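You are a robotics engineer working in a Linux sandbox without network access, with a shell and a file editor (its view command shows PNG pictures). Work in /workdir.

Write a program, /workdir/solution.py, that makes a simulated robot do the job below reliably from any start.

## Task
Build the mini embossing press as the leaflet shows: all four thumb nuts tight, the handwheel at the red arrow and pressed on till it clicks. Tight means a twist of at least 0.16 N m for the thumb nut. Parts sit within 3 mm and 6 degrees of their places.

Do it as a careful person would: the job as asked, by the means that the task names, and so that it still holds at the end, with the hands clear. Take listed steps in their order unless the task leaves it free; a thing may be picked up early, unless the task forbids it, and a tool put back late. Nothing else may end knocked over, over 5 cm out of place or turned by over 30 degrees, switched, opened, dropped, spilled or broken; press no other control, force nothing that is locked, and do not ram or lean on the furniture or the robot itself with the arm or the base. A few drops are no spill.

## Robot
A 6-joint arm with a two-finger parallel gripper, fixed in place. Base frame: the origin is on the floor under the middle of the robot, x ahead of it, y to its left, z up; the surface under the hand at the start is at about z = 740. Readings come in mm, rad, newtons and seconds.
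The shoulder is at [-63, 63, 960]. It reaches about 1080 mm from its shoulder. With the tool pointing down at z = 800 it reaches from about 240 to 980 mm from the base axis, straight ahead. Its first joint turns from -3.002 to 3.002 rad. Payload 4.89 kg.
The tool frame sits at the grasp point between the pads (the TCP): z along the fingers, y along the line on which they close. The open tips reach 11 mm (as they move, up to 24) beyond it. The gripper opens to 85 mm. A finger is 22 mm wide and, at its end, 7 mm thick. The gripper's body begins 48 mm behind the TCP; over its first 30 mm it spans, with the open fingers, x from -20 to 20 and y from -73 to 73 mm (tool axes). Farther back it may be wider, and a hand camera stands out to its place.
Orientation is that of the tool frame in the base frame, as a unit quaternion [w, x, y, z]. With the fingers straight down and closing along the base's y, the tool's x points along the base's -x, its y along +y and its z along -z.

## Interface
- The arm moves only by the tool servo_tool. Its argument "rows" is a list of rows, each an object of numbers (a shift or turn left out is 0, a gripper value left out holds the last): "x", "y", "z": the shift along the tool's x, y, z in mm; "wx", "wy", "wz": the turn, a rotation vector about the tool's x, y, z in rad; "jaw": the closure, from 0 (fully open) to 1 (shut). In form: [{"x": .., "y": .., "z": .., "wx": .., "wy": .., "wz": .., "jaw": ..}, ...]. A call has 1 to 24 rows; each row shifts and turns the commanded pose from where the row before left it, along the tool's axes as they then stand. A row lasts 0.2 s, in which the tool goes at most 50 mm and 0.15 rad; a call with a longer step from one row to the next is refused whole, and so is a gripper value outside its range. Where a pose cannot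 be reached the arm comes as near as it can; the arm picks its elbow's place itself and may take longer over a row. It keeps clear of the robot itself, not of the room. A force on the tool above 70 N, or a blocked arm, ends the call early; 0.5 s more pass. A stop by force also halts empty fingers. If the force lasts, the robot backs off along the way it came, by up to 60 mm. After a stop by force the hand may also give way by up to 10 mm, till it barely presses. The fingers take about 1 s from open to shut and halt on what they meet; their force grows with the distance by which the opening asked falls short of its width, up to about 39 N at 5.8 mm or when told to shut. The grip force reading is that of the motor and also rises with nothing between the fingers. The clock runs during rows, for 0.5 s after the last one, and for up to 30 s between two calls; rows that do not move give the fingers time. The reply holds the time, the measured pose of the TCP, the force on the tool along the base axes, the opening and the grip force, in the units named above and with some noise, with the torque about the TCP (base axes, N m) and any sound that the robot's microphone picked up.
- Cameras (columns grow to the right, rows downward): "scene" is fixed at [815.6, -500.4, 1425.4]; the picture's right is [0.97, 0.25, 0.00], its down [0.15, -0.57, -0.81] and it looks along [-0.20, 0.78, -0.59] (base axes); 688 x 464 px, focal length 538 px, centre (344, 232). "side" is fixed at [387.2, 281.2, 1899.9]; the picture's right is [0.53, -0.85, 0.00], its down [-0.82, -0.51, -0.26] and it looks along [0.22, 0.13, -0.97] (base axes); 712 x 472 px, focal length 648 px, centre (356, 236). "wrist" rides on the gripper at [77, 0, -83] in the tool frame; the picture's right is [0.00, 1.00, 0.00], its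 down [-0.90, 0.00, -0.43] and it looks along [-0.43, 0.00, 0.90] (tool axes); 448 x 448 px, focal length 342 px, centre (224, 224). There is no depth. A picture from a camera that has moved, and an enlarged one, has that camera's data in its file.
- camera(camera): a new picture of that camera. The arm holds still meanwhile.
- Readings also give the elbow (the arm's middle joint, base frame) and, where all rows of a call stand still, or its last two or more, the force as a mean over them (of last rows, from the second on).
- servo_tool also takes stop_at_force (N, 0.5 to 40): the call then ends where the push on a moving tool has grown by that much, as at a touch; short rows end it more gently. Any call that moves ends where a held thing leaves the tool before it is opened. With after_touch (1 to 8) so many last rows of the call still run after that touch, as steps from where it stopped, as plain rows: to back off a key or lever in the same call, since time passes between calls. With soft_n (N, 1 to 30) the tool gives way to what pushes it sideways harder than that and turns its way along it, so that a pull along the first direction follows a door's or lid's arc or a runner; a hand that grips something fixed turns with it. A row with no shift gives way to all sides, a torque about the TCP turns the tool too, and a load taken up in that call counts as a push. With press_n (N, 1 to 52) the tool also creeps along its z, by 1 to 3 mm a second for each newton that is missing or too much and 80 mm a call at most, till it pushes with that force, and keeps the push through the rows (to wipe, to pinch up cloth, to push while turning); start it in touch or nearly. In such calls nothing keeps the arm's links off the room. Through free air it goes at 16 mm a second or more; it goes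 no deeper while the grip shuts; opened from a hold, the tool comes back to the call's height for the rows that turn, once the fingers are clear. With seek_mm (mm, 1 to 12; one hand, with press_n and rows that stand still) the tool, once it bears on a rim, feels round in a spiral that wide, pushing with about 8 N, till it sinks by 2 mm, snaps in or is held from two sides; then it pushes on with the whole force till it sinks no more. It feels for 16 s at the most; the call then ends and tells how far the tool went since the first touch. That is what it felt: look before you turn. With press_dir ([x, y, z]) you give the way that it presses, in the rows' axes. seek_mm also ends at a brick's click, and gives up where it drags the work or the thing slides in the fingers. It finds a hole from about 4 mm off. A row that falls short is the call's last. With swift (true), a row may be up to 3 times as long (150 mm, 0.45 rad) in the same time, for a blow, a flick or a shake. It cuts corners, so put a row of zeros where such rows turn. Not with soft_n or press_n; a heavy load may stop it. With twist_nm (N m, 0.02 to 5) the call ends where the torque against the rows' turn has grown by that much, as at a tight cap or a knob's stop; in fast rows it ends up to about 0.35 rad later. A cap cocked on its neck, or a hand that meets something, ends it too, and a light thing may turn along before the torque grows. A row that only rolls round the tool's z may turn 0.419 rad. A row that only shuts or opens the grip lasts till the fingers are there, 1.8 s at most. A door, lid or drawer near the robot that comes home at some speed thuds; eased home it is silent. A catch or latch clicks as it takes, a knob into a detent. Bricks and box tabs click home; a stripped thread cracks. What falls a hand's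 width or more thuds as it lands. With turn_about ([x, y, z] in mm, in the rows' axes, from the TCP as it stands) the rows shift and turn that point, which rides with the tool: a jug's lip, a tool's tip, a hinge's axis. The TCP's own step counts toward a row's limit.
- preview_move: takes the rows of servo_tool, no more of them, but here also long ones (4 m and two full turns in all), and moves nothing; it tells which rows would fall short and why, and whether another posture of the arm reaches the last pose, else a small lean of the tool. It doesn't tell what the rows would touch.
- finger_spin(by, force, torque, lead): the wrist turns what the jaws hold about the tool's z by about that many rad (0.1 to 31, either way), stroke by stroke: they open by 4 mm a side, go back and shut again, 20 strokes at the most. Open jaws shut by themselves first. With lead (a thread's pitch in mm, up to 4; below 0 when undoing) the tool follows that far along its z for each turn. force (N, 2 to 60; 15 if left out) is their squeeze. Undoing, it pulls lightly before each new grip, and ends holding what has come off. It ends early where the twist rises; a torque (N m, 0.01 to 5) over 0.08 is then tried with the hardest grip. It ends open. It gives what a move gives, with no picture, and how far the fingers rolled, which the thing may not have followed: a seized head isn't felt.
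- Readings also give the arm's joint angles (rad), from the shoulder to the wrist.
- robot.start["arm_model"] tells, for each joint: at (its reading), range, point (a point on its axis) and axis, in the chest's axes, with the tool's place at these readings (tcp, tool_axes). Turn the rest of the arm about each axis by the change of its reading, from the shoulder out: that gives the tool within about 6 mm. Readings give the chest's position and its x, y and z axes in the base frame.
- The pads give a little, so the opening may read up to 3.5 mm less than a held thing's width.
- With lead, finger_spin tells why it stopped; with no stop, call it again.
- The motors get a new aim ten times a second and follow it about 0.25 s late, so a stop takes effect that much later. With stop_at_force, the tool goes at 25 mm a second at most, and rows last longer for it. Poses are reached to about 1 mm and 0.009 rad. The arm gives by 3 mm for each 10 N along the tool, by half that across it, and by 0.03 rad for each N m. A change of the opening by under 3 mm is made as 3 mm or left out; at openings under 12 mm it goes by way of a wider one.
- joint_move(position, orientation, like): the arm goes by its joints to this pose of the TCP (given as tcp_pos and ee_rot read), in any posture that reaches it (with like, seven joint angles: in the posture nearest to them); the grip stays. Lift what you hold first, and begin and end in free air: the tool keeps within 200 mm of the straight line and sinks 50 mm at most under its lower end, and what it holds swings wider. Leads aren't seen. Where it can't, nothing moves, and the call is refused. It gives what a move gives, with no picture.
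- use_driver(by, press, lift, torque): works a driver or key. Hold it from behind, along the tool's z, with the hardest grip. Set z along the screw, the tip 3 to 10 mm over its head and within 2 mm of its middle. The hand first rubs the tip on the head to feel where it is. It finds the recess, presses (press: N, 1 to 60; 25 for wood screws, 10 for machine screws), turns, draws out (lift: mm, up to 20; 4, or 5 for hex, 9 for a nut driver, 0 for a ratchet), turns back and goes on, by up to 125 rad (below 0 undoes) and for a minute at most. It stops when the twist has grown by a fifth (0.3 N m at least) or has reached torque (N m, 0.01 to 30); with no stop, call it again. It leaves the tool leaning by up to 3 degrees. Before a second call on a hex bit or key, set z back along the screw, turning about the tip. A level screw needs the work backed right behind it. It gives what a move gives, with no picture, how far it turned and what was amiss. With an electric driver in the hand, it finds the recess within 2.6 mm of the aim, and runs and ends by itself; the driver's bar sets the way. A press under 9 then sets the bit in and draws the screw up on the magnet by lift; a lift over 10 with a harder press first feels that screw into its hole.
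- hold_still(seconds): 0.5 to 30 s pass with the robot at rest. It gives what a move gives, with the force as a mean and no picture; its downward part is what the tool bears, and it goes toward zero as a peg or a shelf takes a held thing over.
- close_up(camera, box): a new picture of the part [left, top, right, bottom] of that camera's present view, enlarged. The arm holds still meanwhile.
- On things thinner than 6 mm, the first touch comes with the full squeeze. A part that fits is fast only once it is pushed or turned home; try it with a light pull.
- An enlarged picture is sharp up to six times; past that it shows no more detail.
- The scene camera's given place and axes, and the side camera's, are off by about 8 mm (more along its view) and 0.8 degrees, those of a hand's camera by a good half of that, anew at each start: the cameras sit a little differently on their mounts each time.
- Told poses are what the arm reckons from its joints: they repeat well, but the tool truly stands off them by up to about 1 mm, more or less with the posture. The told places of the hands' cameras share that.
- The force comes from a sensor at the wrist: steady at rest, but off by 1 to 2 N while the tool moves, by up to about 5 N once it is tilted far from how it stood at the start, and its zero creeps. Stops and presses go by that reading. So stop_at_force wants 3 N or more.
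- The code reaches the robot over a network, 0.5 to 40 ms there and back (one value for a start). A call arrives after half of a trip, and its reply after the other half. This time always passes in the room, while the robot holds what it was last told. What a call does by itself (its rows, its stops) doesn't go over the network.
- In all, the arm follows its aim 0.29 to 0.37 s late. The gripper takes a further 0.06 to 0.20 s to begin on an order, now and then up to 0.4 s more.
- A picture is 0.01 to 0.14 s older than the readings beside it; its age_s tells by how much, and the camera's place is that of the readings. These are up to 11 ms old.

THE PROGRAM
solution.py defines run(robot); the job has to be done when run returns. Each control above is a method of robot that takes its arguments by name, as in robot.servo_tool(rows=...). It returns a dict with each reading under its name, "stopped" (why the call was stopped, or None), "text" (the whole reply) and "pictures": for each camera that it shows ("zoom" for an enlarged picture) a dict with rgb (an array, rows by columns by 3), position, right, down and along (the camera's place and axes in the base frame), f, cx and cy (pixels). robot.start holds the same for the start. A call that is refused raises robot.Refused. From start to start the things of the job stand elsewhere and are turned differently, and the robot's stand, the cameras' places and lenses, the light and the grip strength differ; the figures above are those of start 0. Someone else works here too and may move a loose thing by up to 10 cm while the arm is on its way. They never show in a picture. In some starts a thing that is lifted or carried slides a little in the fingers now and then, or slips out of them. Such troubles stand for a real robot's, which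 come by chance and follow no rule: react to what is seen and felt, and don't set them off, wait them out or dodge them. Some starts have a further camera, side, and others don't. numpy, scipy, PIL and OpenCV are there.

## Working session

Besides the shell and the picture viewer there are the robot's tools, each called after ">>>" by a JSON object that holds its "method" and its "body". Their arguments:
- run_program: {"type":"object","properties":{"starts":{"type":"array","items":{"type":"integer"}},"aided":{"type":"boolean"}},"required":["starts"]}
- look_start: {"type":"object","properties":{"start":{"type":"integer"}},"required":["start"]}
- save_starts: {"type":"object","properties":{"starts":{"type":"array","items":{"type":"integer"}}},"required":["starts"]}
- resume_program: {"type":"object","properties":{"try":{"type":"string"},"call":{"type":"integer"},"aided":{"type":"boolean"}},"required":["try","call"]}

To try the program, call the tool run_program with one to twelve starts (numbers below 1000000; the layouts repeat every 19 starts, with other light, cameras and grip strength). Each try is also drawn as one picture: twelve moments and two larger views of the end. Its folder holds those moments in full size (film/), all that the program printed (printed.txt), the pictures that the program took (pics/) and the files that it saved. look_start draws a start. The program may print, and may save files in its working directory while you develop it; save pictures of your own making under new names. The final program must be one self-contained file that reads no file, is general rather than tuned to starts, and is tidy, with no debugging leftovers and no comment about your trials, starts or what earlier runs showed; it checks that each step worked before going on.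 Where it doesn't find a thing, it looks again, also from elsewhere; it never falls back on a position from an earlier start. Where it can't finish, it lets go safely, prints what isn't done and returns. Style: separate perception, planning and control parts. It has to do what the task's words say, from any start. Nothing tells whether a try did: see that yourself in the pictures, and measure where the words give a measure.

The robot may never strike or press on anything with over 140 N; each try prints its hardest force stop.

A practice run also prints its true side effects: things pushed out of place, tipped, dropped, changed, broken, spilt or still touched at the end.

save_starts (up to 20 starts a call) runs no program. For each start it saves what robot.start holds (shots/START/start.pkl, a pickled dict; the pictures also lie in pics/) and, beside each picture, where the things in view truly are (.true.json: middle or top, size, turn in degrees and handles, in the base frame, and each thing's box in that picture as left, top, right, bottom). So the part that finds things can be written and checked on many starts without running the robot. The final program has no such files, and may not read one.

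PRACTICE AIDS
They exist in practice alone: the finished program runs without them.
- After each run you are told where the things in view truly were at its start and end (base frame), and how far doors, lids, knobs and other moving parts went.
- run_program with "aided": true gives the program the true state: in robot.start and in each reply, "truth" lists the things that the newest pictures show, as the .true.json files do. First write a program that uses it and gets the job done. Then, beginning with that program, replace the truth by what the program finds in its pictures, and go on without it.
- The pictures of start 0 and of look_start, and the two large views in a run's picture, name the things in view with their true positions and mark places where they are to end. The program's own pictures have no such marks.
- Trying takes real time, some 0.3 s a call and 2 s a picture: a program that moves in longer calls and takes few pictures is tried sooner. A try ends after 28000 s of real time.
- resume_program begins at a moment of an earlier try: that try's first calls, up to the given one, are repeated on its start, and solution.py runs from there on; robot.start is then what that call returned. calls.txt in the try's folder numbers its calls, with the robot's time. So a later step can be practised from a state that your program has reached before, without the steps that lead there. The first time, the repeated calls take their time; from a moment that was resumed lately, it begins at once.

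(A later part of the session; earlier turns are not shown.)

```bash
cd /workdir && cat src/24_find.py src/26_world.py
```

```text
class Grid:
    """Square cells over a level rectangle."""

    CELL = 2.0

    def __init__(self, low, high):
        self.low = np.asarray(low[:2], float)
        self.size = tuple(int(n) for n in (np.asarray(high[:2]) - self.low) / self.CELL + 1)

    def places(self):
        return (np.dstack(np.mgrid[:self.size[1], :self.size[0]][::-1]) * self.CELL + self.low).astype(np.float32)

    def cells(self, points):
        return (np.asarray(points)[..., :2] - self.low) / self.CELL

    def read(self, image, points):
        cells = np.clip(self.cells(points) + 0.5, 0, np.subtract(self.size, 1)).astype(int)
        return image[cells[..., 1], cells[..., 0]]

    def filled(self, points):
        """The mask of the convex hull of these points."""
        hull = cv2.convexHull(np.round(self.cells(points)).astype(np.int32))
        return cv2.fillConvexPoly(np.zeros(self.size[::-1], np.uint8), hull, 1) > 0

    def flatten(self, view, image, height):
        """The picture as it would look from straight above if all in it lay at that height."""
        lens = np.array([[view.focal, 0, view.centre[0]], [0, view.focal, view.centre[1]], [0, 0, 1]])
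        plane = np.array([[self.CELL, 0, self.low[0]], [0, self.CELL, self.low[1]], [0, 0, height], [0, 0, 1]])
        return cv2.warpPerspective(image, lens @ inv(view.pose)[:3] @ plane, self.size,
                                   flags=cv2.INTER_LINEAR | cv2.WARP_INVERSE_MAP)

    def cover(self, views, masks, colours, height):
        """The share of the views in which each cell has these colours, and the number that see it."""
        total = sum(self.flatten(v, np.dstack([v.likeness(*colours) * m, m]), height) for v, m in zip(views, masks))
        return total[..., 0] / np.maximum(total[..., 1], 0.5), total[..., 1]


def opened(mask, size):
    """The mask without whatever is narrower than this many cells."""
    disc = cv2.getStructuringElement(cv2.MORPH_ELLIPSE, (size, size))
    return cv2.morphologyEx(mask.astype(np.uint8), cv2.MORPH_OPEN, disc) > 0


def depth_in(mask):
    """How far each cell lies inside the mask."""
    return cv2.distanceTransform(mask.astype(np.uint8), cv2.DIST_L2, 5) * Grid.CELL


def blobs(mask, least):
    """The connected parts of the mask that have at least this area, largest first."""
    _, labels, stats, _ = cv2.connectedComponentsWithStats(mask.astype(np.uint8), connectivity=4)
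    areas = stats[1:, cv2.CC_STAT_AREA] * Grid.CELL ** 2
    return [labels == k + 1 for k in np.argsort(-areas) if areas[k] >= least]


def unhidden(view, things):
    """1 where neither the hand nor one of the things shows."""
    mask = view.clear
    for thing in things:
        mask = mask * (1 - view.silhouette(thing.shape, thing.pose, 1 + 2.5 * min(view.scale(thing.centre), 4)))
    return mask


def bodies_before(thing, views, things):
    """The bodies of those other things that may hide this one in a view."""
    def in_line(other):
        for view in views:
            here, there = thing.centre - view.eye, other.centre - view.eye
            if norm(unit(here) - unit(there)) < thing.shape.radius / norm(here) + other.shape.radius / norm(there):
                return True
        return False

    return [body for other in things if other is not thing and in_line(other) for body in other.shape.solid.moved(other.pose)]


def share_seen(thing, view, blockers):
    """How much of the thing's surface that faces the camera is in the picture and unhidden."""
    points = apply(thing.pose, thing.shape.skin[::1 + len(thing.shape.skin) // 150])
    seen = view.inside(view.project(points))
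    blockers = view.hand_bodies() + list(blockers)
    if blockers and seen.any():
        seen &= ~Solid(blockers).hides(points + 3 * unit(view.eye - points), view.eye)
    return seen.mean()


def best_views(thing, views, things, least=0.6, count=3):
    """Up to that many views from different places that show the thing well."""
    rated = []
    for view in views:
        if view.inside(view.project(thing.centre)):
            share = share_seen(thing, view, bodies_before(thing, [view], things))
            rated.append((share ** 3 * np.sqrt(view.scale(thing.centre)) * (share >= least), view))
    chosen = []
    for worth, view in sorted(rated, key=lambda pair: -pair[0]):
        if worth > 0 and len(chosen) < count and all(norm(view.eye - other.eye) > 30 for other in chosen):
            chosen.append(view)
    return chosen


def colouring(thing, views, colours):
    """The area of the thing's silhouettes that has these colours, and the area that has not."""
    areas = np.zeros(2)
    for view in views:
        shown = view.likeness(*colours)[view.silhouette(thing.shape, thing.pose) * view.clear > 0]
        areas += np.array([shown.sum(), len(shown) - shown.sum()]) / view.scale(thing.centre) ** 2
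    return areas


def turned_to_mark(thing, views):
    """The pose turned about its own axis so that the kind's coloured mark lies where the pictures show it."""
    point, colour, step = thing.kind.mark
    poses = [thing.pose @ frame(about(Z, angle)) for angle in range(0, 360, step)]
    points, shown = np.array([apply(pose, point) for pose in poses]), 0
    for view in views:
        blurred = cv2.GaussianBlur(view.likeness(colour) * view.clear, (0, 0), 2 * min(view.scale(thing.centre), 5))
        shown = shown + sample(blurred, view.project(points)[None], cv2.BORDER_CONSTANT)[0]
    return poses[np.argmax(shown)]


def lies_level(thing):
    return thing.kind is BASE or thing.kind.axis is X and abs(thing.pose[2, 0]) < 0.02


def doubt_of(thing, shift, turn):
    """The doubt about a thing at rest. The base stands level at a known height, and so does a level roller."""
    turn = min(turn, 25 * turn / thing.shape.radius)
    return (shift, shift, 0.3, 0.05, 0.05, turn) if lies_level(thing) else (shift, shift, shift, turn, turn, turn)


def locate(thing, views, things, doubt, axes=AXES, reliefs=None):
    """Fits a thing whose pose is known up to the doubt: mm along, and degrees about, these axes."""
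    shape, kind, blockers = thing.shape, thing.kind, bodies_before(thing, views, things)
    reliefs = {} if reliefs is None else reliefs
    for view in views:
        if (view, kind.colours) not in reliefs:
            reliefs[view, kind.colours] = Relief(view, thing.centre, shape.radius + 10 + 3 * max(doubt[:3]), kind.colours)
    root = np.kron(np.eye(2), axes) * doubt
    pose = search(shape, thing.pose, [reliefs[view, kind.colours] for view in views], root, blockers)
    if kind.mark and doubt[5] > 3:
        pose = turned_to_mark(Thing(kind, pose, shape), views)
    prior = thing.pose if kind.axis is None else spun_towards(thing.pose, kind.axis, pose)
    fit = refine(shape, pose, views, root, prior if norm(turn_of(prior @ inv(pose))) < 90 else pose, blockers, kind.colours)
    fit.support /= kind.crispness
    return fit


def which_roller(thing, views):
    """The roller with these journals, told by where a shaft shows beyond them; None if there are no journals."""
    def shaft(pose, first, last):
        side = unit(np.cross(Z, pose[:3, 0]))
        lines = np.array([[apply(pose, x * X) + y * side for x in np.linspace(first, last, 9)] for y in (0, -12, 12)])
        shown = [sample(view.likeness(*GREY) * view.clear, view.project(lines), cv2.BORDER_CONSTANT).mean(1) for view in views]
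        return max(middle - np.mean(flanks) for middle, *flanks in shown)

    ends = [thing.pose @ frame(turn) for turn in HALF_TURN]
    trace("  shaft", [round(float(shaft(pose, *span)), 2) for pose in ends for span in ((62, 72), (84, 100))], level=2)
    if min(shaft(pose, 62, 72) for pose in ends) < 0.25:
        return None
    pose = max(ends, key=lambda pose: shaft(pose, 84, 100))
    return Thing(LONG, pose) if shaft(pose, 84, 100) > 0.4 else thing


def upright(up):
    """The turn that makes this direction in a thing point up."""
    return about(X, 180) if up[2] < -0.999 else Rotation.align_vectors([Z], [up])[0].as_matrix()


@functools.lru_cache(maxsize=None)
def stencils(kind):
    """For each way to rest and each half circle of headings: turns, and filters that answer to the footprint."""
    half, result = int(kind.shape.radius / Grid.CELL) + 7, []
    grid = Grid(np.full(2, -half * Grid.CELL), np.full(2, half * Grid.CELL))
    for rest in map(upright, kind.ups):
        same = kind.mark or any(np.allclose(rest @ alike, about(Z, 180) @ rest, atol=0.01) for alike in kind.alike)
        for first in (0,) if same else (0, 180):
            result.append([])
            for heading in np.arange(first, first + 180, min(15, 300 / kind.shape.radius)):
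                turn = about(Z, heading) @ rest
                inside = np.any([grid.filled((corners - kind.shape.middle) @ turn.T) for corners in kind.shape.corners], axis=0)
                ring = abs(depth_in(~inside) - 7) < 4
                result[-1].append((turn, (inside / inside.sum() - ring / ring.sum()).astype(np.float32)))
    return result


def guesses(kinds, grid, cover, blob, ground):
    """Parts of these kinds, resting at that height, that would give the blob, each after its rating; best first."""
    rows, columns = np.nonzero(blob)
    top, left = max(rows.min() - 40, 0), max(columns.min() - 40, 0)
    window = np.s_[top:rows.max() + 41, left:columns.max() + 41]
    cover, near, result = cover[window], depth_in(~blob[window]) < 12, []
    for kind in kinds:
        for family in stencils(kind):
            answers = [(cv2.filter2D(cover, -1, stencil, borderType=cv2.BORDER_CONSTANT) * near, turn) for turn, stencil in family]
            answer, turn = max(answers, key=lambda pair: pair[0].max())
            row, column = np.unravel_index(answer.argmax(), answer.shape)
            middle = np.r_[grid.places[top + row, left + column], ground - ((kind.shape.hull - kind.shape.middle) @ turn[2]).min()]
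            result.append((answer.max(), Thing(kind, frame(turn, middle - turn @ kind.shape.middle))))
    result.sort(key=lambda pair: -pair[0])
    return [(answer, thing) for answer, thing in result if answer > max(0.3, 0.65 * result[0][0])]


def roller_rivals(guess, ground):
    """A roller mirrors its surroundings, which blurs its height; so it is tried level on either ground, and aslant."""
    low, high = (shifted(guess.pose, (height - np.mean(ground)) * Z) for height in ground)
    poses = low, high, high @ frame(about(Y, 8)), high @ frame(about(Y, -8))
    return [Thing(kind, pose @ frame(turn)) for pose in poses for kind, turn in zip((IDLE, LONG, LONG), (AXES, *HALF_TURN))]


def trials(guess, views):
    """The doubts with which to fit a guess: as lying flat, and as leaning on something. None if its colour is amiss."""
    right, wrong = colouring(guess, views, guess.kind.colours)
    shift, turn = max(5, guess.shape.radius / 11), min(15, 450 / guess.shape.radius)
    if right < 0.7 * wrong:
        return []
    if lies_level(guess):
        return [(shift, shift, 5 if guess.kind is BASE else 0.3, 0.05, 0.05, turn)]
    return [(shift, shift, 5, tilt, tilt, turn) for tilt in (1.0, 0.8 * turn)]


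def worth_of(thing, fit, views, ground):
    """How well edges and colours bear out a fit, with the ground in that range of heights; 0 where they do not."""
    kind = thing.kind
    right, wrong = colouring(thing, views, kind.colours)
    lowest = apply(fit.pose, thing.shape.hull)[:, 2].min()
    afloat = abs(lowest - np.clip(lowest, ground[0], ground[1] + kind.stand))
    least, leeway = (0.42, 20) if kind is BASE else (0.52, 10)
    trace("  guess", kind.name, np.round(thing.centre), np.round(fit.pose[2, :3], 2), round(fit.support, 2), round(fit.score), round(right), round(wrong), round(afloat), level=2)
    if fit.support < least or right < 1.2 * wrong or afloat > leeway or kind.tint and colouring(thing, views, kind.tint)[0] < 0.2 * right:
        return 0.0
    return (fit.score + (right - 2 * wrong) / 25) / (1 + (afloat / 8) ** 2)


def recognise(candidates, views, things, ground, least_seen=0.75):
    """The worth of the rival guess that the views bear out best, and that guess as fitted; or 0 and None."""
    views, reliefs, best, most = best_views(candidates[0], views, things, least_seen), {}, None, 0
    for guess in candidates if views else []:
        for doubt in trials(guess, views):
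            fit = locate(guess, views, things, doubt, reliefs=reliefs)
            thing = Thing(guess.kind, fit.pose, guess.shape)
            worth = worth_of(thing, fit, views, ground)
            if worth > most:
                best, most = thing, worth
    return most, which_roller(Thing(IDLE, best.pose), views) if best and best.kind.axis is X else best


def marks_of(kinds, grid, cover):
    """The blobs of the cover that are large enough for a part of these kinds."""
    least = 0.3 * min((family[0][1] > 0).sum() for kind in kinds for family in stencils(kind)) * Grid.CELL ** 2
    return blobs(opened(cover > 0.5, 4), least)


def shown_height(kinds):
    """How far above its ground such a part is widest in pictures from above."""
    return 16 if BASE in kinds else 1.2 * np.mean([kind.shape.middle[2] - kind.shape.hull[:, 2].min() for kind in kinds])


def find(kinds, views, things, grid, area, ground, hints=(), like=None):
    """Yields the parts of these similar kinds that rest in that range of heights and are not among the things.

    Hints are parts as they were seen before; they compete with the new guesses.
    """
    kinds, area, things = [kind for kind in kinds if kind is not LONG], area.copy(), list(things)
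    floor = np.mean(ground) + kinds[0].stand
    for _ in range(12):
        cover = grid.cover(views, [unhidden(view, things) for view in views], kinds[0].hue, floor + shown_height(kinds))[0]
        for blob in marks_of(kinds, grid, cover * area):
            candidates = [Thing(guess.kind, guess.pose, like and like.shape) for _, guess in guesses(kinds, grid, cover, blob, floor)]
            if candidates and IDLE in kinds:
                candidates = roller_rivals(candidates[0], ground)
            candidates += [hint for hint in hints if candidates and norm(hint.centre - candidates[0].centre) < 30]
            thing = recognise(candidates, views, things, ground)[1] if candidates else None
            if thing and grid.read(area, thing.centre):
                things.append(thing)
                yield thing
                break
            area &= ~blob
        else:
            return


def leanings(thing):
    """The thing as it is, and leaning to each side."""
    angle = min(28, 1200 / thing.shape.radius)
    axes = thing.pose[:3, :3].T[np.argsort(abs(thing.pose[2, :3]))[:2]]
    turns = [AXES] + [about(axis, side * angle) for axis in axes for side in (1, -1)]
    return [Thing(thing.kind, frame(turn, thing.centre - turn @ thing.centre) @ thing.pose) for turn in turns]


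def find_astray(kind, views, pieces, grid, area, level, hints):
    """Parts of the kind that may lie at any height and aslant, on or between the pieces; likeliest first."""
    colours, rated, found = kind.tint or kind.hue, [], []
    alike = [piece for piece in pieces if np.subtract(*colouring(piece, views, colours)) > 0]
    masks = [unhidden(view, alike) for view in views]
    for floor in level + np.arange(0, 130, 12):
        cover, count = grid.cover(views, masks, colours, floor + shown_height([kind]))
        cover *= np.minimum(count / min(len(views), 2), 1)
        for blob in marks_of([kind], grid, cover * area)[:3]:
            rated += guesses([kind], grid, cover, blob, floor)
    for guess in list(hints) + [guess for _, guess in sorted(rated, key=lambda pair: -pair[0])[:10]]:
        found.append(recognise(leanings(guess), views, pieces, (level, level + 150), 0.45))
    return [thing for _, thing in sorted(found, key=lambda pair: -pair[0]) if thing and thing.kind is kind]
class Site:
    """A map of what is not a part: the table, its mats, the leaflet, other clutter and the walls."""

    LEAFLET_HEIGHT, LEAFLET_DEPTH, LEAFLET_SLOPE = 275, 200, np.tan(np.radians(60))

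    def __init__(self, views, things, level):
        self.grid = grid = Grid((-500, -900), (1500, 1300))
        self.level = level = round(16 * level) / 16
        masks = [unhidden(view, things) for view in views]
        wood, seen = grid.cover(views, masks, ("wood",), level)
        tops = self.groups(opened(wood > (0.6 if len(views) > 2 else 0.4), 29), 10)
        if not tops:
            raise Setback("the table is not in sight")
        top = np.concatenate(tops)
        table, low, high = grid.filled(top), top.min(0), top.max(0)
        self.area = (depth_in(table) > 10) & (norm(grid.places, axis=2) < 1230)
        self.extent = (low + high) / 2, max(high - low) / 2
        self.heights = np.full(table.shape, level, np.float32)
        mats = self.add_mats(opened(grid.cover(views, masks, ("mat",), level + MAT_THICKNESS)[0] > 0.5, 4) & (depth_in(table) > 12))

        foreign = cv2.blur(grid.cover(views, masks, NOT_GROUND, level)[0], (9, 9)) > 0.5
        for blob in blobs(opened(table & ndimage.binary_fill_holes(foreign), 31), 0):
            if max(cv2.minAreaRect(grid.places[blob])[1]) > 320:
                self.add_leaflet(grid.places[blob])
            else:
                self.heights = np.maximum(self.heights, level + np.minimum(2 * depth_in(blob), 150))

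        plain = np.where(mats, wood < 0.5, (wood > 0.5) | (seen < 0.5)) & (depth_in(table) > 20)
        self.even = ~opened(~plain, 4) & (self.heights == level + MAT_THICKNESS * mats)
        robot = [350 * towards(heading)[:2] for heading in range(0, 360, 15)]
        self.indoors = depth_in(grid.filled(np.r_[top, robot]))
        self.heights = cv2.dilate(self.heights, np.ones((3, 3), np.uint8))

    def groups(self, mask, gap):
        """The places of the mask's cells, grouped over gaps of twice this width; largest first."""
        return [self.grid.places[blob & mask] for blob in blobs(depth_in(~mask) < gap, 15000)]

    def add_mats(self, brown):
        mats = np.zeros_like(brown)
        for places in self.groups(brown, 20):
            rectangle = cv2.minAreaRect(places)
            if min(rectangle[1]) > 120:
                mats |= self.grid.filled(cv2.boxPoints(rectangle))
        self.heights[mats] += MAT_THICKNESS
        return mats

    def add_leaflet(self, places):
        """The leaflet leans back from its straight foot, which faces the robot."""
        def straightness(heading):
            depths = places @ towards(heading)[:2]
            return np.sum(depths < depths.min() + 8)

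        turn = about(Z, max(heading_of(places.mean(0)) + np.arange(-45, 45, 0.5), key=straightness))[:2, :2]
        depths, sideways = (places @ turn).T
        behind, along = np.moveaxis(self.grid.places @ turn - [np.percentile(depths, 0.5), 0], -1, 0)
        front = sideways[depths < depths.min() + 40]
        under = (along > front.min() - 10) & (along < front.max() + 10) & (behind > -5)
        rise = np.minimum((behind + 5) * self.LEAFLET_SLOPE, self.LEAFLET_HEIGHT) * (under & (behind < self.LEAFLET_DEPTH))
        self.heights = np.maximum(self.heights, self.level + rise)
        self.area &= ~ndimage.binary_dilation(under, iterations=4)

    def admit(self, point):
        """Notes that there is no wall around this place of the hand."""
        self.indoors = np.maximum(self.indoors, 150 - norm(self.grid.places - point[:2], axis=2))

    def ground(self, points):
        return self.grid.read(self.heights, points)

    def clearance(self, points):
        """About how far the points stay from the walls and from all that stands on the table."""
        ground = self.ground(points)
        flat = ground <= self.level + MAT_THICKNESS
        return np.minimum((points[..., 2] - ground) * np.where(flat, 2, 0.5), self.grid.read(self.indoors, points) - 5)


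class World:
    """All that is known of the table: the site, the loose parts, and the press as far as it is built."""

    def __init__(self):
        self.site, self.press, self.loose, self.fitted = None, None, [], []

    @property
    def things(self):
        return self.loose + ([self.press] if self.press else [])

    @property
    def pieces(self):
        """The loose parts, the base and the fitted parts, each by itself."""
        return self.loose + [Thing(BASE, self.press.pose)] + [Thing(part.kind, self.press.pose @ part.pose) for part in self.fitted]

    @property
    def ground(self):
        return self.site.level, self.site.level + MAT_THICKNESS

    def missing(self):
        kinds = [thing.kind for thing in self.loose + self.fitted]
        return [kind for kind in ORDER if kinds.count(kind) < len(kind.seat.places)]

    def fit_on(self, kind, pose):
        """Notes that a part now sits on the base, at this pose in the base's axes."""
        self.fitted.append(Thing(kind, pose))
        self.press.shape = self.press.shape.carrying(kind.shape, pose)

    def window(self, centre, reach):
        grid = Grid(centre[:2] - reach, centre[:2] + reach)
        return grid, self.site.grid.read(self.site.area, grid.places)

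    def find_press(self, views, centre, reach):
        found = next(find((BASE,), views, self.loose, *self.window(centre, reach), (self.site.level,) * 2, like=self.press), None)
        self.press = found or self.press
        return bool(found)

    def confirm(self, thing, views):
        """Fits a known thing anew; tells whether it is still there, or None where the views do not show it."""
        views = best_views(thing, views, self.things, 0.4 if thing is self.press else 0.65)
        if not views:
            return None
        fit = locate(thing, views, self.things, doubt_of(thing, 2, 6))
        trace("  confirm", thing.kind.name, np.round(step_between(thing.pose, fit.pose), 1), round(fit.support, 2), level=2)
        if fit.support > 0.45:
            thing.pose = fit.pose
        return fit.support > 0.45

    def update(self, views, centre, reach, doubted=()):
        """Brings what is known of the loose parts around the centre up to date; doubted ones must be found anew."""
        if self.confirm(self.press, views) is False:
            self.find_press(views, self.press.centre, 260)
        verdicts = [(thing, self.confirm(thing, views)) for thing in self.loose]
        self.loose = [thing for thing, there in verdicts if there is None or there and thing not in doubted]
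        grid, area = self.window(centre, reach)
        for kinds in LOOKALIKES:
            hints = [thing for thing in doubted if thing not in self.loose and thing.kind in kinds]
            for thing in find(kinds, views, self.things, grid, area, self.ground, hints):
                self.loose.append(thing)
                if thing.kind.axis is X:
                    self.lay_level(thing, views)

    def rests(self, thing):
        """Whether the thing bears on the ground or on another thing, and is not inside of one."""
        points = apply(thing.pose, np.r_[[thing.shape.middle], thing.shape.skin])
        gaps = np.min([piece.shape.solid.distance(apply(inv(piece.pose), points)) for piece in self.pieces], axis=0)
        return gaps[0] > -4.5 and min(gaps.min(), (points[:, 2] - self.site.ground(points)).min() - thing.kind.stand) < 4

    def add_astray(self, kind, views, centre, reach, hints=()):
        """Searches the views thoroughly for one more part of the kind, wherever it has come to rest."""
        found = find_astray(kind, views, self.pieces, *self.window(centre, reach), self.site.level, hints) if views else []
        self.loose += list(itertools.islice(filter(self.rests, found), 1))
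        trace("  astray", kind.name, [(np.round(t.centre), np.round(t.pose[2, :3], 2), self.rests(t)) for t in found[:1]])

    def lay_level(self, roller, views):
        """The ground beneath a roller tells its height better than its picture does."""
        height = self.site.ground(roller.centre) + roller.shape.hull[:, 2].max()
        if abs(roller.pose[2, 0]) < 0.06 and roller.centre[2] < height + 6 and height < self.ground[1] + 16:
            roller.pose = frame(about(Z, heading_of(roller.pose[:, 0])), np.r_[roller.pose[:2, 3], height])
            views = best_views(roller, views, self.things, 0.5)
            roller.pose = locate(roller, views, self.things, doubt_of(roller, 4, 6)).pose if views else roller.pose
```

```bash
cd /workdir && cat src/40_kin.py src/42_plan.py
```

```text
# ======================================================================================
# Planning
# ======================================================================================

class Kinematics:
    """Closed-form kinematics of the arm in its elbow-up posture."""

    def __init__(self, start):
        model = start["arm_model"]
        points, side = np.array(model["point"]), np.array(model["axis"][1])
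        in_plane = points - np.outer(points @ side, side)
        self.origin = points[0] + start["chest position"]
        self.upper, self.fore = norm(in_plane[3] - in_plane[1]), norm(in_plane[4] - in_plane[3])
        self.offset = (points[5] - points[0]) @ side
        self.wrist = (points[5] - points[6]) @ model["axis"][5]
        self.hand = (model["tcp"] - points[5]) @ model["axis"][6]
        self.limits = np.delete(model["range"], 2, axis=0)

    def joints(self, pose):
        """The six joint angles (rad) for a tool pose, or None where it is out of reach."""
        centre = pose[:3, 3] - self.hand * pose[:3, 2] - self.origin
        radius = np.hypot(centre[0], centre[1])
        if radius < self.offset + 120:
            return None
        swing = np.arctan2(centre[1], centre[0]) - np.arcsin(self.offset / radius)
        m = about(Z, -np.degrees(swing)) @ pose[:3, :3] * [-1, 1, -1]
        dip = np.arctan2(m[0, 2], m[2, 2])
        out = np.sqrt(radius ** 2 - self.offset ** 2) - self.wrist * np.cos(dip)
        up = centre[2] + self.wrist * np.sin(dip)
        bend = (out ** 2 + up ** 2 - self.upper ** 2 - self.fore ** 2) / (2 * self.upper * self.fore)
        if abs(bend) > 1:
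            return None
        elbow = np.arccos(bend)
        lift = np.arctan2(out, up) - np.arctan2(self.fore * np.sin(elbow), self.upper + self.fore * bend)
        return np.array([swing, lift, elbow, lift + elbow - dip,
                         np.pi / 2 + np.arcsin(np.clip(m[1, 2], -1, 1)), -np.arctan2(m[1, 0], m[1, 1])])

    def polar(self, pose):
        """The pose's radius, heading and height as seen from the first joint."""
        place = pose[:3, 3] - self.origin
        return norm(place[:2]), heading_of(place), place[2]

    def orientation(self, q):
        angles = [q[1] + q[2] - q[3], np.pi / 2 - q[4], -q[5]]
        return about(Z, np.degrees(q[0])) @ Rotation.from_euler("YXZ", angles).as_matrix() * [-1, 1, -1]

    def reaches(self, pose, slack=1.0):
        """Whether the pose keeps clear of joint stops, a stretched elbow, a folded wrist and the robot's body."""
        q = self.joints(pose)
        if q is None:
            return False
        inside = np.minimum(q - self.limits[:, 0], self.limits[:, 1] - q).min() > 0.03 + 0.07 * slack
        return bool(inside and q[1] > 0.04 * slack - 0.25 and q[2] > 0.15 + 0.12 * slack and np.sin(q[4]) > 0.4 + 0.1 * slack)

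    def undersides(self, pose):
        """Points on the lower half of the wrist housings and the forearm."""
        q = self.joints(pose)
        out, side = towards(np.degrees(q[0])), towards(np.degrees(q[0]) + 90)
        dip = q[1] + q[2] - q[3]
        centre = pose[:3, 3] - self.hand * pose[:3, 2]
        first = centre - self.wrist * (np.cos(dip) * out - np.sin(dip) * Z)
        elbow = self.origin + self.upper * (np.sin(q[1]) * out + np.cos(q[1]) * Z)
        knots = [centre + 70 * pose[:3, 2], centre, first, first - self.offset * side, elbow]
        spine = np.concatenate([np.linspace(a, b, int(norm(b - a) / 40) + 2) for a, b in zip(knots, knots[1:])])
        ring = np.array([-Z] + [towards(h) * np.cos(e) - Z * np.sin(e) for h in range(0, 360, 45) for e in (0, 0.8)])
        return (spine[:, None] + 56 * ring).reshape(-1, 3)
@dataclass
class Grasp:
    """A part's pose in the tool frame, with its width there."""
    hold: np.ndarray
    width: float
    cost: float = 0.0


@dataclass
class Pick:
    thing: Thing
    grasp: Grasp
    opening: float
    cost: float

    @property
    def tool(self):
        return self.thing.pose @ inv(self.grasp.hold)


@dataclass
class Plan:
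    """A pick and where the part then goes: a pose in the base's axes if it is fitted, else one on the table."""
    pick: Pick
    goal: np.ndarray
    fitted: bool
    cost: float = 0.0


def grasps_of(grips):
    result = []
    for grip in grips:
        for lean, side in itertools.product(grip.leans, (1, -1)):
            z = about(grip.across, lean) @ unit(grip.across[2] * grip.across - Z)
            tool = frame(np.column_stack([np.cross(side * grip.across, z), side * grip.across, z]),
                         grip.anchor + z * (grip.depth - tip_reach(grip.width)))
            result.append(Grasp(inv(tool), grip.width, grip.cost))
    return result


def tilt_of(tool):
    return np.degrees(np.arccos(np.clip(-tool[2, 2], -1, 1)))


def way_out(tool):
    """The direction in which open fingers leave a part: as nearly up as their faces allow."""
    return unit(Z - tool[2, 1] * tool[:3, 1])


def resting(shape, turn, place, ground):
    """The pose of a shape that stands on the ground with its middle over the place."""
    return frame(turn, np.r_[place[:2] - (turn @ shape.middle)[:2], ground - (shape.hull @ turn[2]).min()])


class Planner:
    """Chooses grasps, places, viewpoints and routes that the arm can reach and that keep clear of everything."""

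    AMPLE = 20.0

    def __init__(self, kinematics, world, mount):
        self.kinematics, self.world, self.mount = kinematics, world, mount

    def room_for(self, points, things):
        """The least distance, up to an ample one, between the points and the site or the things."""
        least = min(self.AMPLE, self.world.site.clearance(points).min())
        for thing in things if least > 0 else []:
            near = points[points[:, 2] < apply(thing.pose, thing.shape.hull)[:, 2].max() + least]
            near = near[np.square(near - thing.centre).sum(1) < (thing.shape.radius + least) ** 2]
            if len(near):
                least = min(least, thing.shape.solid.distance(apply(inv(thing.pose), near)).min())
        return least

    def clearance(self, tools, opening, things, load=None, slack=1.0, margin=2.5):
        """How clear the hand, the arm and a load stay at these poses; negative if one is out of reach."""
        if not all(self.kinematics.reaches(tool, slack) for tool in tools):
            return -1.0
        skin, least = hand_shape(round(opening)).skin, self.AMPLE
        groups = [(skin[skin[:, 2] > -30], 0), (skin[skin[:, 2] <= -30], margin)]
        for points, spare in groups + ([(apply(load.pose, load.shape.skin), 0)] if load else []):
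            if least > 0:
                least = min(least, self.room_for(np.concatenate([apply(tool, points) for tool in tools]), things) - spare)
        if least > 0:
            least = min(least, self.room_for(np.concatenate([self.kinematics.undersides(tool) for tool in tools]), things))
        return least

    def others(self, *excluded):
        return [thing for thing in self.world.things if thing not in excluded]

    # Routes

    def leg(self, start, end, stride):
        """Poses on an even sweep round the robot from one pose to the other, turning as the joints would."""
        kinematics = self.kinematics
        first, last = (np.r_[kinematics.joints(pose), kinematics.polar(pose)] for pose in (start, end))
        for count in itertools.count(int(norm(end[:3, 3] - start[:3, 3]) / stride) + 1):
            poses = [frame(kinematics.orientation(q), kinematics.origin + radius * towards(heading) + height * Z)
                     for *q, radius, heading, height in np.linspace(first, last, count + 1)]
            steps = np.array([step_between(a, b) for a, b in zip(poses, poses[1:])])
            if norm(steps[:, :3], axis=1).max() <= stride and norm(steps[:, 3:], axis=1).max() < 8:
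                return poses[1:]

    def raised(self, tool, height):
        """The pose lifted to that height, and drawn in or out as far as the arm's reach demands."""
        tool = shifted(tool, max(0.0, height - tool[2, 3]) * Z)
        outward = towards(self.kinematics.polar(tool)[1])
        candidates = (shifted(tool, distance * outward) for distance in sorted(range(-240, 200, 12), key=abs))
        return next((pose for pose in candidates if self.kinematics.reaches(pose, 0.5)), None)

    def route(self, start, end, opening, load=None):
        """One straight leg, or legs up, across and down that go no higher than need be; None if there are none."""
        def room(*poses):
            return self.clearance(poses, opening, self.world.things, load, 0)

        at_start, at_end = room(start), room(end)
        heights = max(start[2, 3], end[2, 3]) + np.array([0, 25, 50, 80, 120, 170, 230, 300])
        for needed in (14, 5) if at_end > 0 else ():
            if room(start, *self.leg(start, end, 16)) >= needed:
                return [(start, end)]
            for top, over in ((self.raised(start, height), self.raised(end, height)) for height in heights):
                if (top is not None and over is not None and room(top, *self.leg(top, over, 16)) >= needed
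                        and (at_start <= 0 or room(*self.leg(start, top, 16)) >= min(needed, at_start / 2))
                        and room(*self.leg(over, end, 16)) >= min(needed, at_end / 2)):
                    return [leg for leg in ((start, top), (top, over), (over, end)) if norm(step_between(*leg)) > 0.05]
        return None

    # Viewpoints

    def viewing(self, target, distance, turn):
        """The tool pose that has the target in the part of the picture that the fingers leave free."""
        sight = turn @ self.mount[:3, :3] @ about(X, 8) @ Z
        return frame(turn, target - distance * sight - turn @ self.mount[:3, 3])

    def viewpoints(self, target, distance, start, count, opening, load, apart=26):
        """Tool poses near the start that look at the target from different sides."""
        outward, here = heading_of(target - self.kinematics.origin), self.kinematics.joints(start)
        rated = []
        for heading, pitch, roll in itertools.product(range(0, 360, 45), (15, 0, -15, -30), (0, -15, 15, -30, 30)):
            tool = self.viewing(target, distance, pointing_down(outward + heading, pitch) @ about(X, roll))
            if self.kinematics.reaches(tool):
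                sight = unit(target - apply(tool, self.mount[:3, 3]))
                slant = np.degrees(np.arccos(-sight[2]))
                rated.append((abs(slant - 24) / 10 + tilt_of(tool) / 25 + abs(self.kinematics.joints(tool) - here)[5], tool, sight))
        chosen = []
        for _, tool, sight in sorted(rated, key=lambda entry: entry[0]):
            if len(chosen) < count and all(sight @ other < np.cos(np.radians(apart)) for _, other in chosen):
                if self.clearance([tool], opening, self.world.things, load) > 15:
                    chosen.append((tool, sight))
        return [tool for tool, _ in chosen]

    def survey(self, shift=0.0):
        """Tool poses high over the table that between them see all of it that is within reach."""
        site, poses = self.world.site, []
        for radius, target, azimuths in ((490, 565, range(-20, 100, 16)), (660, 850, range(76, -30, -16))):
            for azimuth in np.add(azimuths, shift):
                eye = self.kinematics.origin * [1, 1, 0] + (site.level + 430) * Z + radius * towards(azimuth)
                aim = eye + (target - radius) * towards(azimuth) - 430 * Z
                pitch = np.degrees(np.arcsin(-self.mount[0, 2]) - np.arctan2(target - radius, 430)) - 8
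                tool = self.viewing(aim, norm(aim - eye), pointing_down(azimuth, pitch))
                in_room = site.grid.read(site.indoors, np.array([tool[:3, 3], eye, aim])) > [150, 90, 0]
                if in_room.all() and self.clearance([tool], FULL_OPENING, []) > 10:
                    poses.append(tool)
        return poses

    def calibration(self):
        """Tool poses that see the base from two heights, turned and tilted all ways."""
        target, poses = apply(self.world.press.pose, 40 * Z), []
        outward = heading_of(target - self.kinematics.origin)
        for heading, pitch, distance in ((-150, 0, 360), (-100, 25, 270), (-60, -20, 360), (-20, 0, 250), (0, -25, 330), (20, 20, 380),
                                         (60, -15, 260), (100, 25, 370), (150, 0, 260), (150, 25, 330), (90, 0, 300), (0, 5, 300)):
            options = [self.viewing(target, distance, pointing_down(outward + heading, pitch + change)) for change in (0, 12, -12, 24)]
            poses += [tool for tool in options if self.clearance([tool], FULL_OPENING, self.world.things) > 15][:1]
        return poses

    # Picking and placing

    def pick(self, thing, grasp, things):
        """The pick with the opening that keeps the fingers clearest, or None."""
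        tool = thing.pose @ inv(grasp.hold)
        if tilt_of(tool) > 62 or abs(tool[2, 1]) > 0.7:
            return None
        own, shut = thing.shape.solid, hand_shape(round(grasp.width + 3)).skin
        if own.distance(apply(inv(grasp.hold), shut)).min() < 0.3 or self.clearance([tool], grasp.width, things) < 1.5:
            return None
        tools = [shifted(tool, back * way_out(tool)) for back in (0, 14, 30, 55)]
        openings = {min(grasp.width + 2 * gap, FULL_OPENING) for gap in ((9, 6, 4) if thing.kind is not BASE else (6,))}
        room, opening = max((self.clearance(tools, opening, things + [thing]), opening) for opening in openings)
        return Pick(thing, grasp, opening, grasp.cost + (tilt_of(tool) / 25) ** 2 + 6 / room) if room > 1.5 else None

    def picks(self, thing, things=None):
        things = self.others(thing) if things is None else things
        if thing.kind in (LONG, IDLE):
            thing.pose = spun_towards(thing.pose, X, about(Z, heading_of(thing.pose[:, 0])))
        picks = (self.pick(thing, grasp, things) for grasp in grasps_of(thing.kind.grips))
        return sorted(filter(None, picks), key=lambda pick: pick.cost)

    def free_places(self, kind):
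        taken = [thing.pose[:3, 3] for thing in self.world.fitted if thing.kind is kind]
        return [place for place in kind.seat.places if all(norm(place - other) > 20 for other in taken)]

    def room_to_fit(self, kind, grasp, goal, things, press, slack=2.0):
        """How clear the hand stays while it fits a part held so; negative where it cannot."""
        seat, way = kind.seat, press.pose[:3, :3] @ kind.seat.way
        tool = shifted(press.pose @ goal @ inv(grasp.hold), seat.let_go * way)
        if tilt_of(tool) > seat.steepest + 5 * (2 - slack) or not self.kinematics.reaches(tool, slack):
            return -1.0
        tools = [shifted(tool, back * way) for back in (0, 12, *seat.looks)]
        room = self.clearance(tools, min(grasp.width + 7, FULL_OPENING), things + [press], slack=slack / 2, margin=0)
        if kind is WHEEL and room > 0:
            wheels = np.concatenate([apply(pose @ grasp.hold, kind.shape.skin) for pose in tools])
            room = min(room, self.room_for(wheels, things) - 1)
        return room

    def fitting(self, kind, grasp, things, press=None):
        """The cost and the goal, in the base's axes, of the best way to fit a part held so; or None."""
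        options, press = [], press or self.world.press
        for place, turn in itertools.product(self.free_places(kind), kind.seat.turns or kind.alike):
            goal = frame(turn, place)
            room = self.room_to_fit(kind, grasp, goal, things, press)
            if room > 0.8:
                tool = press.pose @ goal @ inv(grasp.hold)
                camera_low = tool[2, 0] < -0.5
                options.append(((tilt_of(tool) / 15) ** 2 + 3 / room + 0.1 * self.kinematics.joints(tool)[5] ** 2 + 2 * camera_low, goal))
        return min(options, key=lambda option: option[0], default=None)

    def direct(self, picks, things):
        """The best plan that takes a part straight to its place, or None."""
        best = None
        for pick in picks:
            if best and pick.cost > best.cost:
                break
            option = self.fitting(pick.thing.kind, pick.grasp, things)
            if option and (best is None or pick.cost + option[0] < best.cost):
                best = Plan(pick, option[1], True, pick.cost + option[0])
        return best

    def open_ground(self, things, bare=False):
        """For each cell, how far it is to the nearest thing, edge of a mat or uneven ground."""
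        site = self.world.site
        free = site.even & (cv2.morphologyEx(site.heights, cv2.MORPH_GRADIENT, np.ones((3, 3), np.uint8)) == 0)
        for thing in things:
            free &= ~site.grid.filled(apply(thing.pose, thing.shape.hull))
        return depth_in(free & (site.heights == site.level) if bare else free)

    def spots(self, shape, near, things):
        """Free spots for a part that are easy to reach, nearest first."""
        site = self.world.site
        places, room = site.grid.places[::14, ::14].reshape(-1, 2), self.open_ground(things)[::14, ::14].ravel()
        radius = norm(places - self.kinematics.origin[:2], axis=1)
        cost = norm(places - near[:2], axis=1) + 4 * np.maximum(shape.radius + 45 - room, 0) + 2 * np.maximum(radius - 780, 0)
        fine = (room > shape.radius + 6) & (radius > 420) & (radius < 860)
        return places[fine][np.argsort(cost[fine])]

    def putting_down(self, thing, grasp, up, spots, things, then_fit):
        """A pose on one of the spots in which a part held so can be left with that side up; or None."""
        rest, outward = upright(up), heading_of(thing.centre - self.kinematics.origin)
        if tilt_of(frame(rest) @ inv(grasp.hold)) > 60 or abs((rest @ grasp.hold[1, :3])[2]) > 0.45:
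            return None
        facing = heading_of(rest @ grasp.hold[1, :3]) - 90
        for spot, heading in itertools.product(spots, (0, 45, -45, 90, -90, 135, -135, 180)):
            pose = resting(thing.shape, about(Z, outward + heading - facing) @ rest, spot, self.world.site.ground(spot))
            tool = pose @ inv(grasp.hold)
            if self.clearance([tool], grasp.width, [], slack=2) < 1.5:
                continue
            tools = [shifted(tool, back * way_out(tool)) for back in (0, 25, 60)]
            if self.clearance(tools, min(grasp.width + 10, FULL_OPENING), things) > 1.5:
                if not then_fit or self.direct(self.picks(Thing(thing.kind, pose), things), [t for t in things if t is not self.world.press]):
                    return pose
                then_fit -= 1
                if not then_fit:
                    break
        return None

    def ups_of(self, thing):
        """How far the part is from upright, and the ways it may rest, each with that same measure, best first."""
        def askew(up):
            return np.degrees(np.arccos(np.clip(max((turn @ up)[2] for turn in thing.kind.alike), -1, 1)))

        ups = np.unique(np.round([turn @ up for up in thing.kind.ups for turn in thing.kind.alike], 6) + 0.0, axis=0)
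        return askew(thing.pose[2, :3]), sorted(((askew(up), unit(up)) for up in ups), key=lambda pair: pair[0])

    def indirect(self, picks, aside=None):
        """A plan that leaves a part easier to take than it is now, or else aside from a point; or None."""
        if not picks:
            return None
        thing = picks[0].thing
        things, (now, ups) = self.others(thing), self.ups_of(thing)
        spots = self.spots(thing.shape, thing.centre, things)
        if aside is not None:
            spots = spots[norm(spots - aside[:2], axis=1) > 150]
        for askew, up in ups:
            if askew < 1 or askew < now - 40 or aside is not None:
                leans = [pick.cost + (tilt_of(frame(upright(up)) @ inv(pick.grasp.hold)) / 25) ** 2 for pick in picks]
                for index in np.argsort(leans)[:8]:
                    pose = self.putting_down(thing, picks[index].grasp, up, spots[:10], things, 3 * (askew < 1 and aside is None))
                    if pose is not None:
                        return Plan(picks[index], pose, False, leans[index] + 10)
        return None

    def clearing(self, thing, picks):
        """A plan that takes a neighbour of the part, or of the press, out of the hand's way; or None."""
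        press, neighbours = self.world.press, self.others(thing, self.world.press)
        for point in (thing.centre, press.centre):
            for other in sorted(neighbours, key=lambda other: norm(other.centre - point))[:3]:
                rest = self.others(thing, other, press)
                freed = self.picks(thing, rest + [press])
                plan = (freed and not picks or self.direct(freed, rest)) and self.indirect(self.picks(other), point)
                if plan:
                    return plan
        crowd = [other for other in neighbours if norm(other.centre - thing.centre) < thing.shape.radius + other.shape.radius + 30]
        return next(filter(None, (self.indirect(self.picks(other), thing.centre) for other in crowd if not picks)), None)

    def plan(self, thing):
        """The next move for this part: to its place, to a better rest, a neighbour's, or else onto open ground."""
        picks = self.picks(thing)
        return (self.direct(picks, self.others(thing, self.world.press)) or self.indirect(picks)
                or self.clearing(thing, picks) or self.indirect(picks, thing.centre))

    # The base's own place

    def suits(self, pose):
        """Whether the hand can work on all four posts and press the wheel on with the base at this pose."""
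        press = Thing(BASE, pose, self.world.press.shape)
        over_posts = [frame(pointing_down(heading_of(post - self.kinematics.origin) + turn), post)
                      for post in apply(pose, POSTS + 140 * Z) for turn in (-135, -45, 45, 135)]
        wheel = apply(pose, [(x, y, 0) for x in (90, 115, 140, 165) for y in (-22, 22)])
        site = self.world.site
        return ((site.ground(wheel) == site.level).all() and self.clearance(over_posts, 40, [], slack=3) > 10 and
                any(self.fitting(WHEEL, grasp, [], press) for grasp in grasps_of(WHEEL.grips[3:4])))

    def suits_well(self, pose):
        return all(self.suits(nudged(pose, np.array([0, 0, 0, 0, 0, angle]))) for angle in (0, -5, 5))

    def press_picks(self):
        """The ways to lift the press: by a socket while that is free, by the handle once the nuts are on."""
        grips = BASE.grips if self.free_places(NUT) else [HANDLE_GRIP]
        return list(filter(None, (self.pick(self.world.press, grasp, self.world.loose) for grasp in grasps_of(grips))))

    def press_move(self):
        """A plan that sets the base down where it suits, moving it as little as can be; or None."""
        press, site, loose, picks = self.world.press, self.world.site, self.world.loose, self.press_picks()
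        room, rated = self.open_ground(loose, bare=True), []
        rim = np.array([(85 * x, 75 * y, 0) for x in np.linspace(-1, 1, 9) for y in np.linspace(-1, 1, 9)])
        shifts = np.array([(x, y, 0) for x in range(-180, 181, 12) for y in range(-180, 181, 12)], float)
        for angle in range(-180, 180, 10):
            turned = nudged(press.pose, np.array([0, 0, 0, 0, 0, angle]))
            least = site.grid.read(room, apply(turned, rim) + shifts[:, None]).min(1)
            costs = norm(shifts, axis=1) + abs(angle) / 2 + 4 * np.maximum(30 - least, 0)
            rated += [(costs[k], shifted(turned, shifts[k])) for k in np.flatnonzero(least > 8)]
        for cost, pose in sorted(rated, key=lambda pair: pair[0])[:4000]:
            if self.suits_well(pose):
                for pick in sorted(picks, key=lambda pick: pick.cost):
                    if self.pick(Thing(BASE, pose, press.shape), pick.grasp, loose):
                        return Plan(pick, pose, False, cost)
        return None
```

```bash
cd /workdir && cat src/50_arm.py tail_dev.py
```

```text
# ======================================================================================
# Control
# ======================================================================================

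class Arm:
    """Moves the tool and the fingers, and keeps track of the commanded pose."""

    def __init__(self, robot):
        self.robot, self.reading = robot, robot.start
        self.aim, self.doubt = self.pose, 1.0
        self.clicked = False

    @property
    def pose(self):
        w, x, y, z = self.reading["ee_rot"]
        return frame(Rotation.from_quat([x, y, z, w]).as_matrix(), self.reading["tcp_pos"])

    @property
    def width(self):
        return self.reading["width"]

    @property
    def force(self):
        return np.array(self.reading.get("mean force", self.reading["wrist_force"]))

    def order(self, control, **arguments):
        """Calls one of the robot's controls; tells whether that ran to its end."""
        try:
            self.reading = reply = control(**arguments)
        except self.robot.Refused as refusal:
            self.aim = self.pose
            raise Setback(f"a move was refused ({refusal})") from refusal
        self.clicked |= any(line.startswith("heard") and ("snap" in line or "click" in line) for line in reply["text"].splitlines())
        trace(*[line for line in reply["text"].splitlines() if line.startswith("heard")], level=1 if "heard" in reply["text"] else 9)
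        if reply["stopped"] or "out of reach" in reply["text"]:
            trace("   stop:", reply["stopped"] or "reach", np.round(self.pose[:3, 3], 1), np.round(self.force, 1), self.width)
            self.aim, self.doubt = self.pose, 0.6
            if "left the tool" in str(reply["stopped"]):
                raise Setback("the part slipped out of the fingers")
            return False
        return True

    def follow(self, poses, settle=2, **options):
        """Runs through the poses, one row each, and settles there; tells whether it got to the last."""
        poses = list(poses) + [poses[-1]] * settle
        for first in range(0, len(poses), 24):
            rows = []
            for pose in poses[first:first + 24]:
                step = inv(self.aim) @ pose
                rows.append(dict(zip(("x", "y", "z", "wx", "wy", "wz"),
                                     map(float, np.r_[step[:3, 3], np.radians(turn_of(step))]))))
                self.aim, self.doubt = pose, self.doubt + 0.005 * norm(step[:3, 3])
            if not self.order(self.robot.servo_tool, rows=rows, **options):
                return False
        return True

    def trust_reading(self):
        """In free air: blends the measured pose into the tracked command."""
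        gain = self.doubt ** 2 / (self.doubt ** 2 + 0.3 ** 2)
        self.aim = frame(self.aim[:3, :3] if self.doubt < 0.8 else self.pose[:3, :3],
                         self.aim[:3, 3] + gain * (self.pose[:3, 3] - self.aim[:3, 3]))
        self.doubt = max(0.15, self.doubt * np.sqrt(1 - gain))

    def line(self, goal, stride=25.0, **options):
        """Goes straight to the goal in rows of about that stride."""
        step = step_between(self.aim, goal)
        count = int(max(1, norm(step[:3]) / stride, np.ceil(norm(step[3:]) / 8)))
        return self.follow([nudged(self.aim, step * (k + 1) / count) for k in range(count)], **options)

    def press(self, way, force, seek=None):
        """Pushes along the way with that force; with a seek width it also feels round for the hole."""
        options = {"seek_mm": seek} if seek else {}
        self.order(self.robot.servo_tool, rows=[{}] * (2 if seek else 10), press_n=float(force),
                   press_dir=(way @ self.aim[:3, :3]).tolist(), **options)
        self.aim, self.doubt = self.pose, 0.6

    def grip(self, width):
        """Sets the opening; a width of zero grips with the full force."""
        self.order(self.robot.servo_tool, rows=[{"jaw": float(np.clip(1 - width / FULL_OPENING, 0, 1))}])

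    def spin(self, **options):
        self.order(self.robot.finger_spin, **options)
        self.aim, self.doubt = self.pose, 0.6


class Eyes:
    """Takes pictures with the hand's camera."""

    def __init__(self, robot, arm):
        self.robot, self.arm = robot, arm
        self.first = robot.start["pictures"]["wrist"]
        self.mount = inv(arm.pose) @ camera_pose(self.first)
        self.calibration = Calibration()

    def view(self, picture, load=None):
        return View(picture, self.calibration, camera_pose(picture) @ inv(self.mount), self.arm.width, load)

    def look(self, past=None):
        """A new view, if need be past a part in the fingers."""
        return self.view(self.robot.camera(camera="wrist")["pictures"]["wrist"], past)

    def look_closely(self, centre, radius):
        """An enlarged view of the ball around the centre."""
        local = apply(inv(self.arm.pose @ self.mount @ self.calibration.error), centre)
        size, focal = len(self.first["rgb"]), self.first["f"]
        half = np.clip(focal * radius / local[2], size / 12, size / 2)
        middle = np.clip(local[:2] / local[2] * focal + size / 2, half, size - half)
        box = [int(edge) for edge in (*(middle - half), *(middle + half))]
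        return self.view(self.robot.close_up(camera="wrist", box=box)["pictures"]["zoom"])

    def overview(self):
        """The views of the fixed cameras at the start."""
        pictures = [picture for name, picture in self.robot.start["pictures"].items() if name != "wrist"]
        return [View(picture, Calibration(cast=colour_cast([picture]))) for picture in pictures]


# ---- development only ----
TRACE = 1
RESUME = None
_run, _advance, _get_ready = run, advance, get_ready
_KINDS = {k.name: k for k in ORDER + (BASE,)}
_SNAPS = {}
class _Recorder:
    def __init__(self, robot):
        self.robot, self.start, self.log = robot, robot.start, []
        self.Refused = robot.Refused
    def __getattr__(self, name):
        def call(**kw):
            reply = getattr(self.robot, name)(**kw)
            keep = dict(reply)
            keep["pictures"] = {k: dict(p, rgb=cv2.imencode(".png", np.ascontiguousarray(p["rgb"]))[1]) for k, p in reply.get("pictures", {}).items()}
            self.log.append((name, kw, keep))
            return reply
        return call
def trace(*words, level=1):
    if TRACE >= level:
        print(f"[{len(_REC.log)}]" if "_REC" in globals() else "", *words, flush=True)
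def _snap(b):
    w = b.world
    site = {k: v for k, v in w.site.__dict__.items() if k != "grid"}
    return dict(site=site, press=w.press.pose, loose=[(t.kind.name, t.pose) for t in w.loose], fitted=[(t.kind.name, t.pose) for t in w.fitted],
                cal=(b.eyes.calibration.error, b.eyes.calibration.cast), aim=b.arm.aim, reading={k: v for k, v in b.arm.reading.items() if k != "pictures"})
def _restore(b, s):
    w = b.world
    w.site = Site.__new__(Site); w.site.__dict__.update(s["site"]); w.site.grid = Grid((-500, -900), (1500, 1300))
    w.press, w.loose, w.fitted = Thing(BASE, s["press"]), [Thing(_KINDS[n], p) for n, p in s["loose"]], []
    for n, p in s["fitted"]: w.fit_on(_KINDS[n], p)
    b.eyes.calibration.error, b.eyes.calibration.cast = s["cal"]
    b.arm.aim, b.arm.reading = s["aim"], s["reading"]
def advance(builder, *a):
    if "_REC" in globals():
        _SNAPS[len(_REC.log)] = _snap(builder)
        trace("SNAP")
    return _advance(builder, *a)
def get_ready(builder):
    if RESUME:
        return _restore(builder, _OLD["snaps"][RESUME[1]])
    _get_ready(builder)
    if "_REC" in globals():
        _SNAPS[len(_REC.log)] = _snap(builder)
def run(robot):
    import pickle, time, traceback
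    global _REC, _OLD
    np.set_printoptions(suppress=True, linewidth=170)
    _REC = _Recorder(robot); t0 = time.time(); c0 = time.process_time()
    if RESUME:
        _OLD = pickle.load(open(f"/workdir/runs/{RESUME[0]}/log.pkl", "rb"))
        _REC.start, _REC.log = _OLD["start"], _OLD["log"][:RESUME[1]]
    import io, contextlib
    with open("trace.txt", "w") as out, contextlib.redirect_stdout(out):
        try:
            _run(_REC)
        except Exception:
            print(traceback.format_exc()[-1200:])
        finally:
            pickle.dump(dict(start=dict(_REC.start), log=_REC.log, snaps=_SNAPS), open("log.pkl", "wb"))
    print("".join(l for l in open("trace.txt") if not l.startswith("["))[-900:], end="")
    print("real s", round(time.time() - t0), "cpu", round(time.process_time() - c0), "calls", len(_REC.log), "pictures", sum(n in ("camera", "close_up") for n, _, _ in _REC.log))
DROPS = None   # (seed, chance, names or None, (first, last) share of the carry)
_go, _done = Builder.go, {}
def _go_dropping(self, goal, stride=45.0):
    if DROPS and self.load and self.load.kind is not BASE and stride == 32:
        name = self.load.kind.name
        key = (name, len(self.world.fitted))
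        rng = _done.setdefault("rng", np.random.default_rng(DROPS[0] + int(abs(self.eyes.first["position"][0]) * 10)))
        if key not in _done and (DROPS[2] is None or any(n in name for n in DROPS[2])):
            _done[key] = 1
            legs = self.planner.route(self.arm.aim, goal, self.arm.width, self.load)
            if legs and rng.random() < DROPS[1]:
                poses = [p for leg in legs for p in self.planner.leg(*leg, stride)]
                n = max(1, int(round(len(poses) * rng.uniform(*DROPS[3]))))
                self.arm.follow(poses[:n], 0)
                self.arm.grip(min(self.grasp.width + 8, 85))
                trace("DROP", name, np.round(self.arm.pose[:3, 3]), "to press", round(norm((self.arm.pose[:3, 3] - self.world.press.centre)[:2])))
                self.grasp = Grasp(self.grasp.hold, 999)
                raise Setback("dropped for the test")
    return _go(self, goal, stride)
Builder.go = _go_dropping
```

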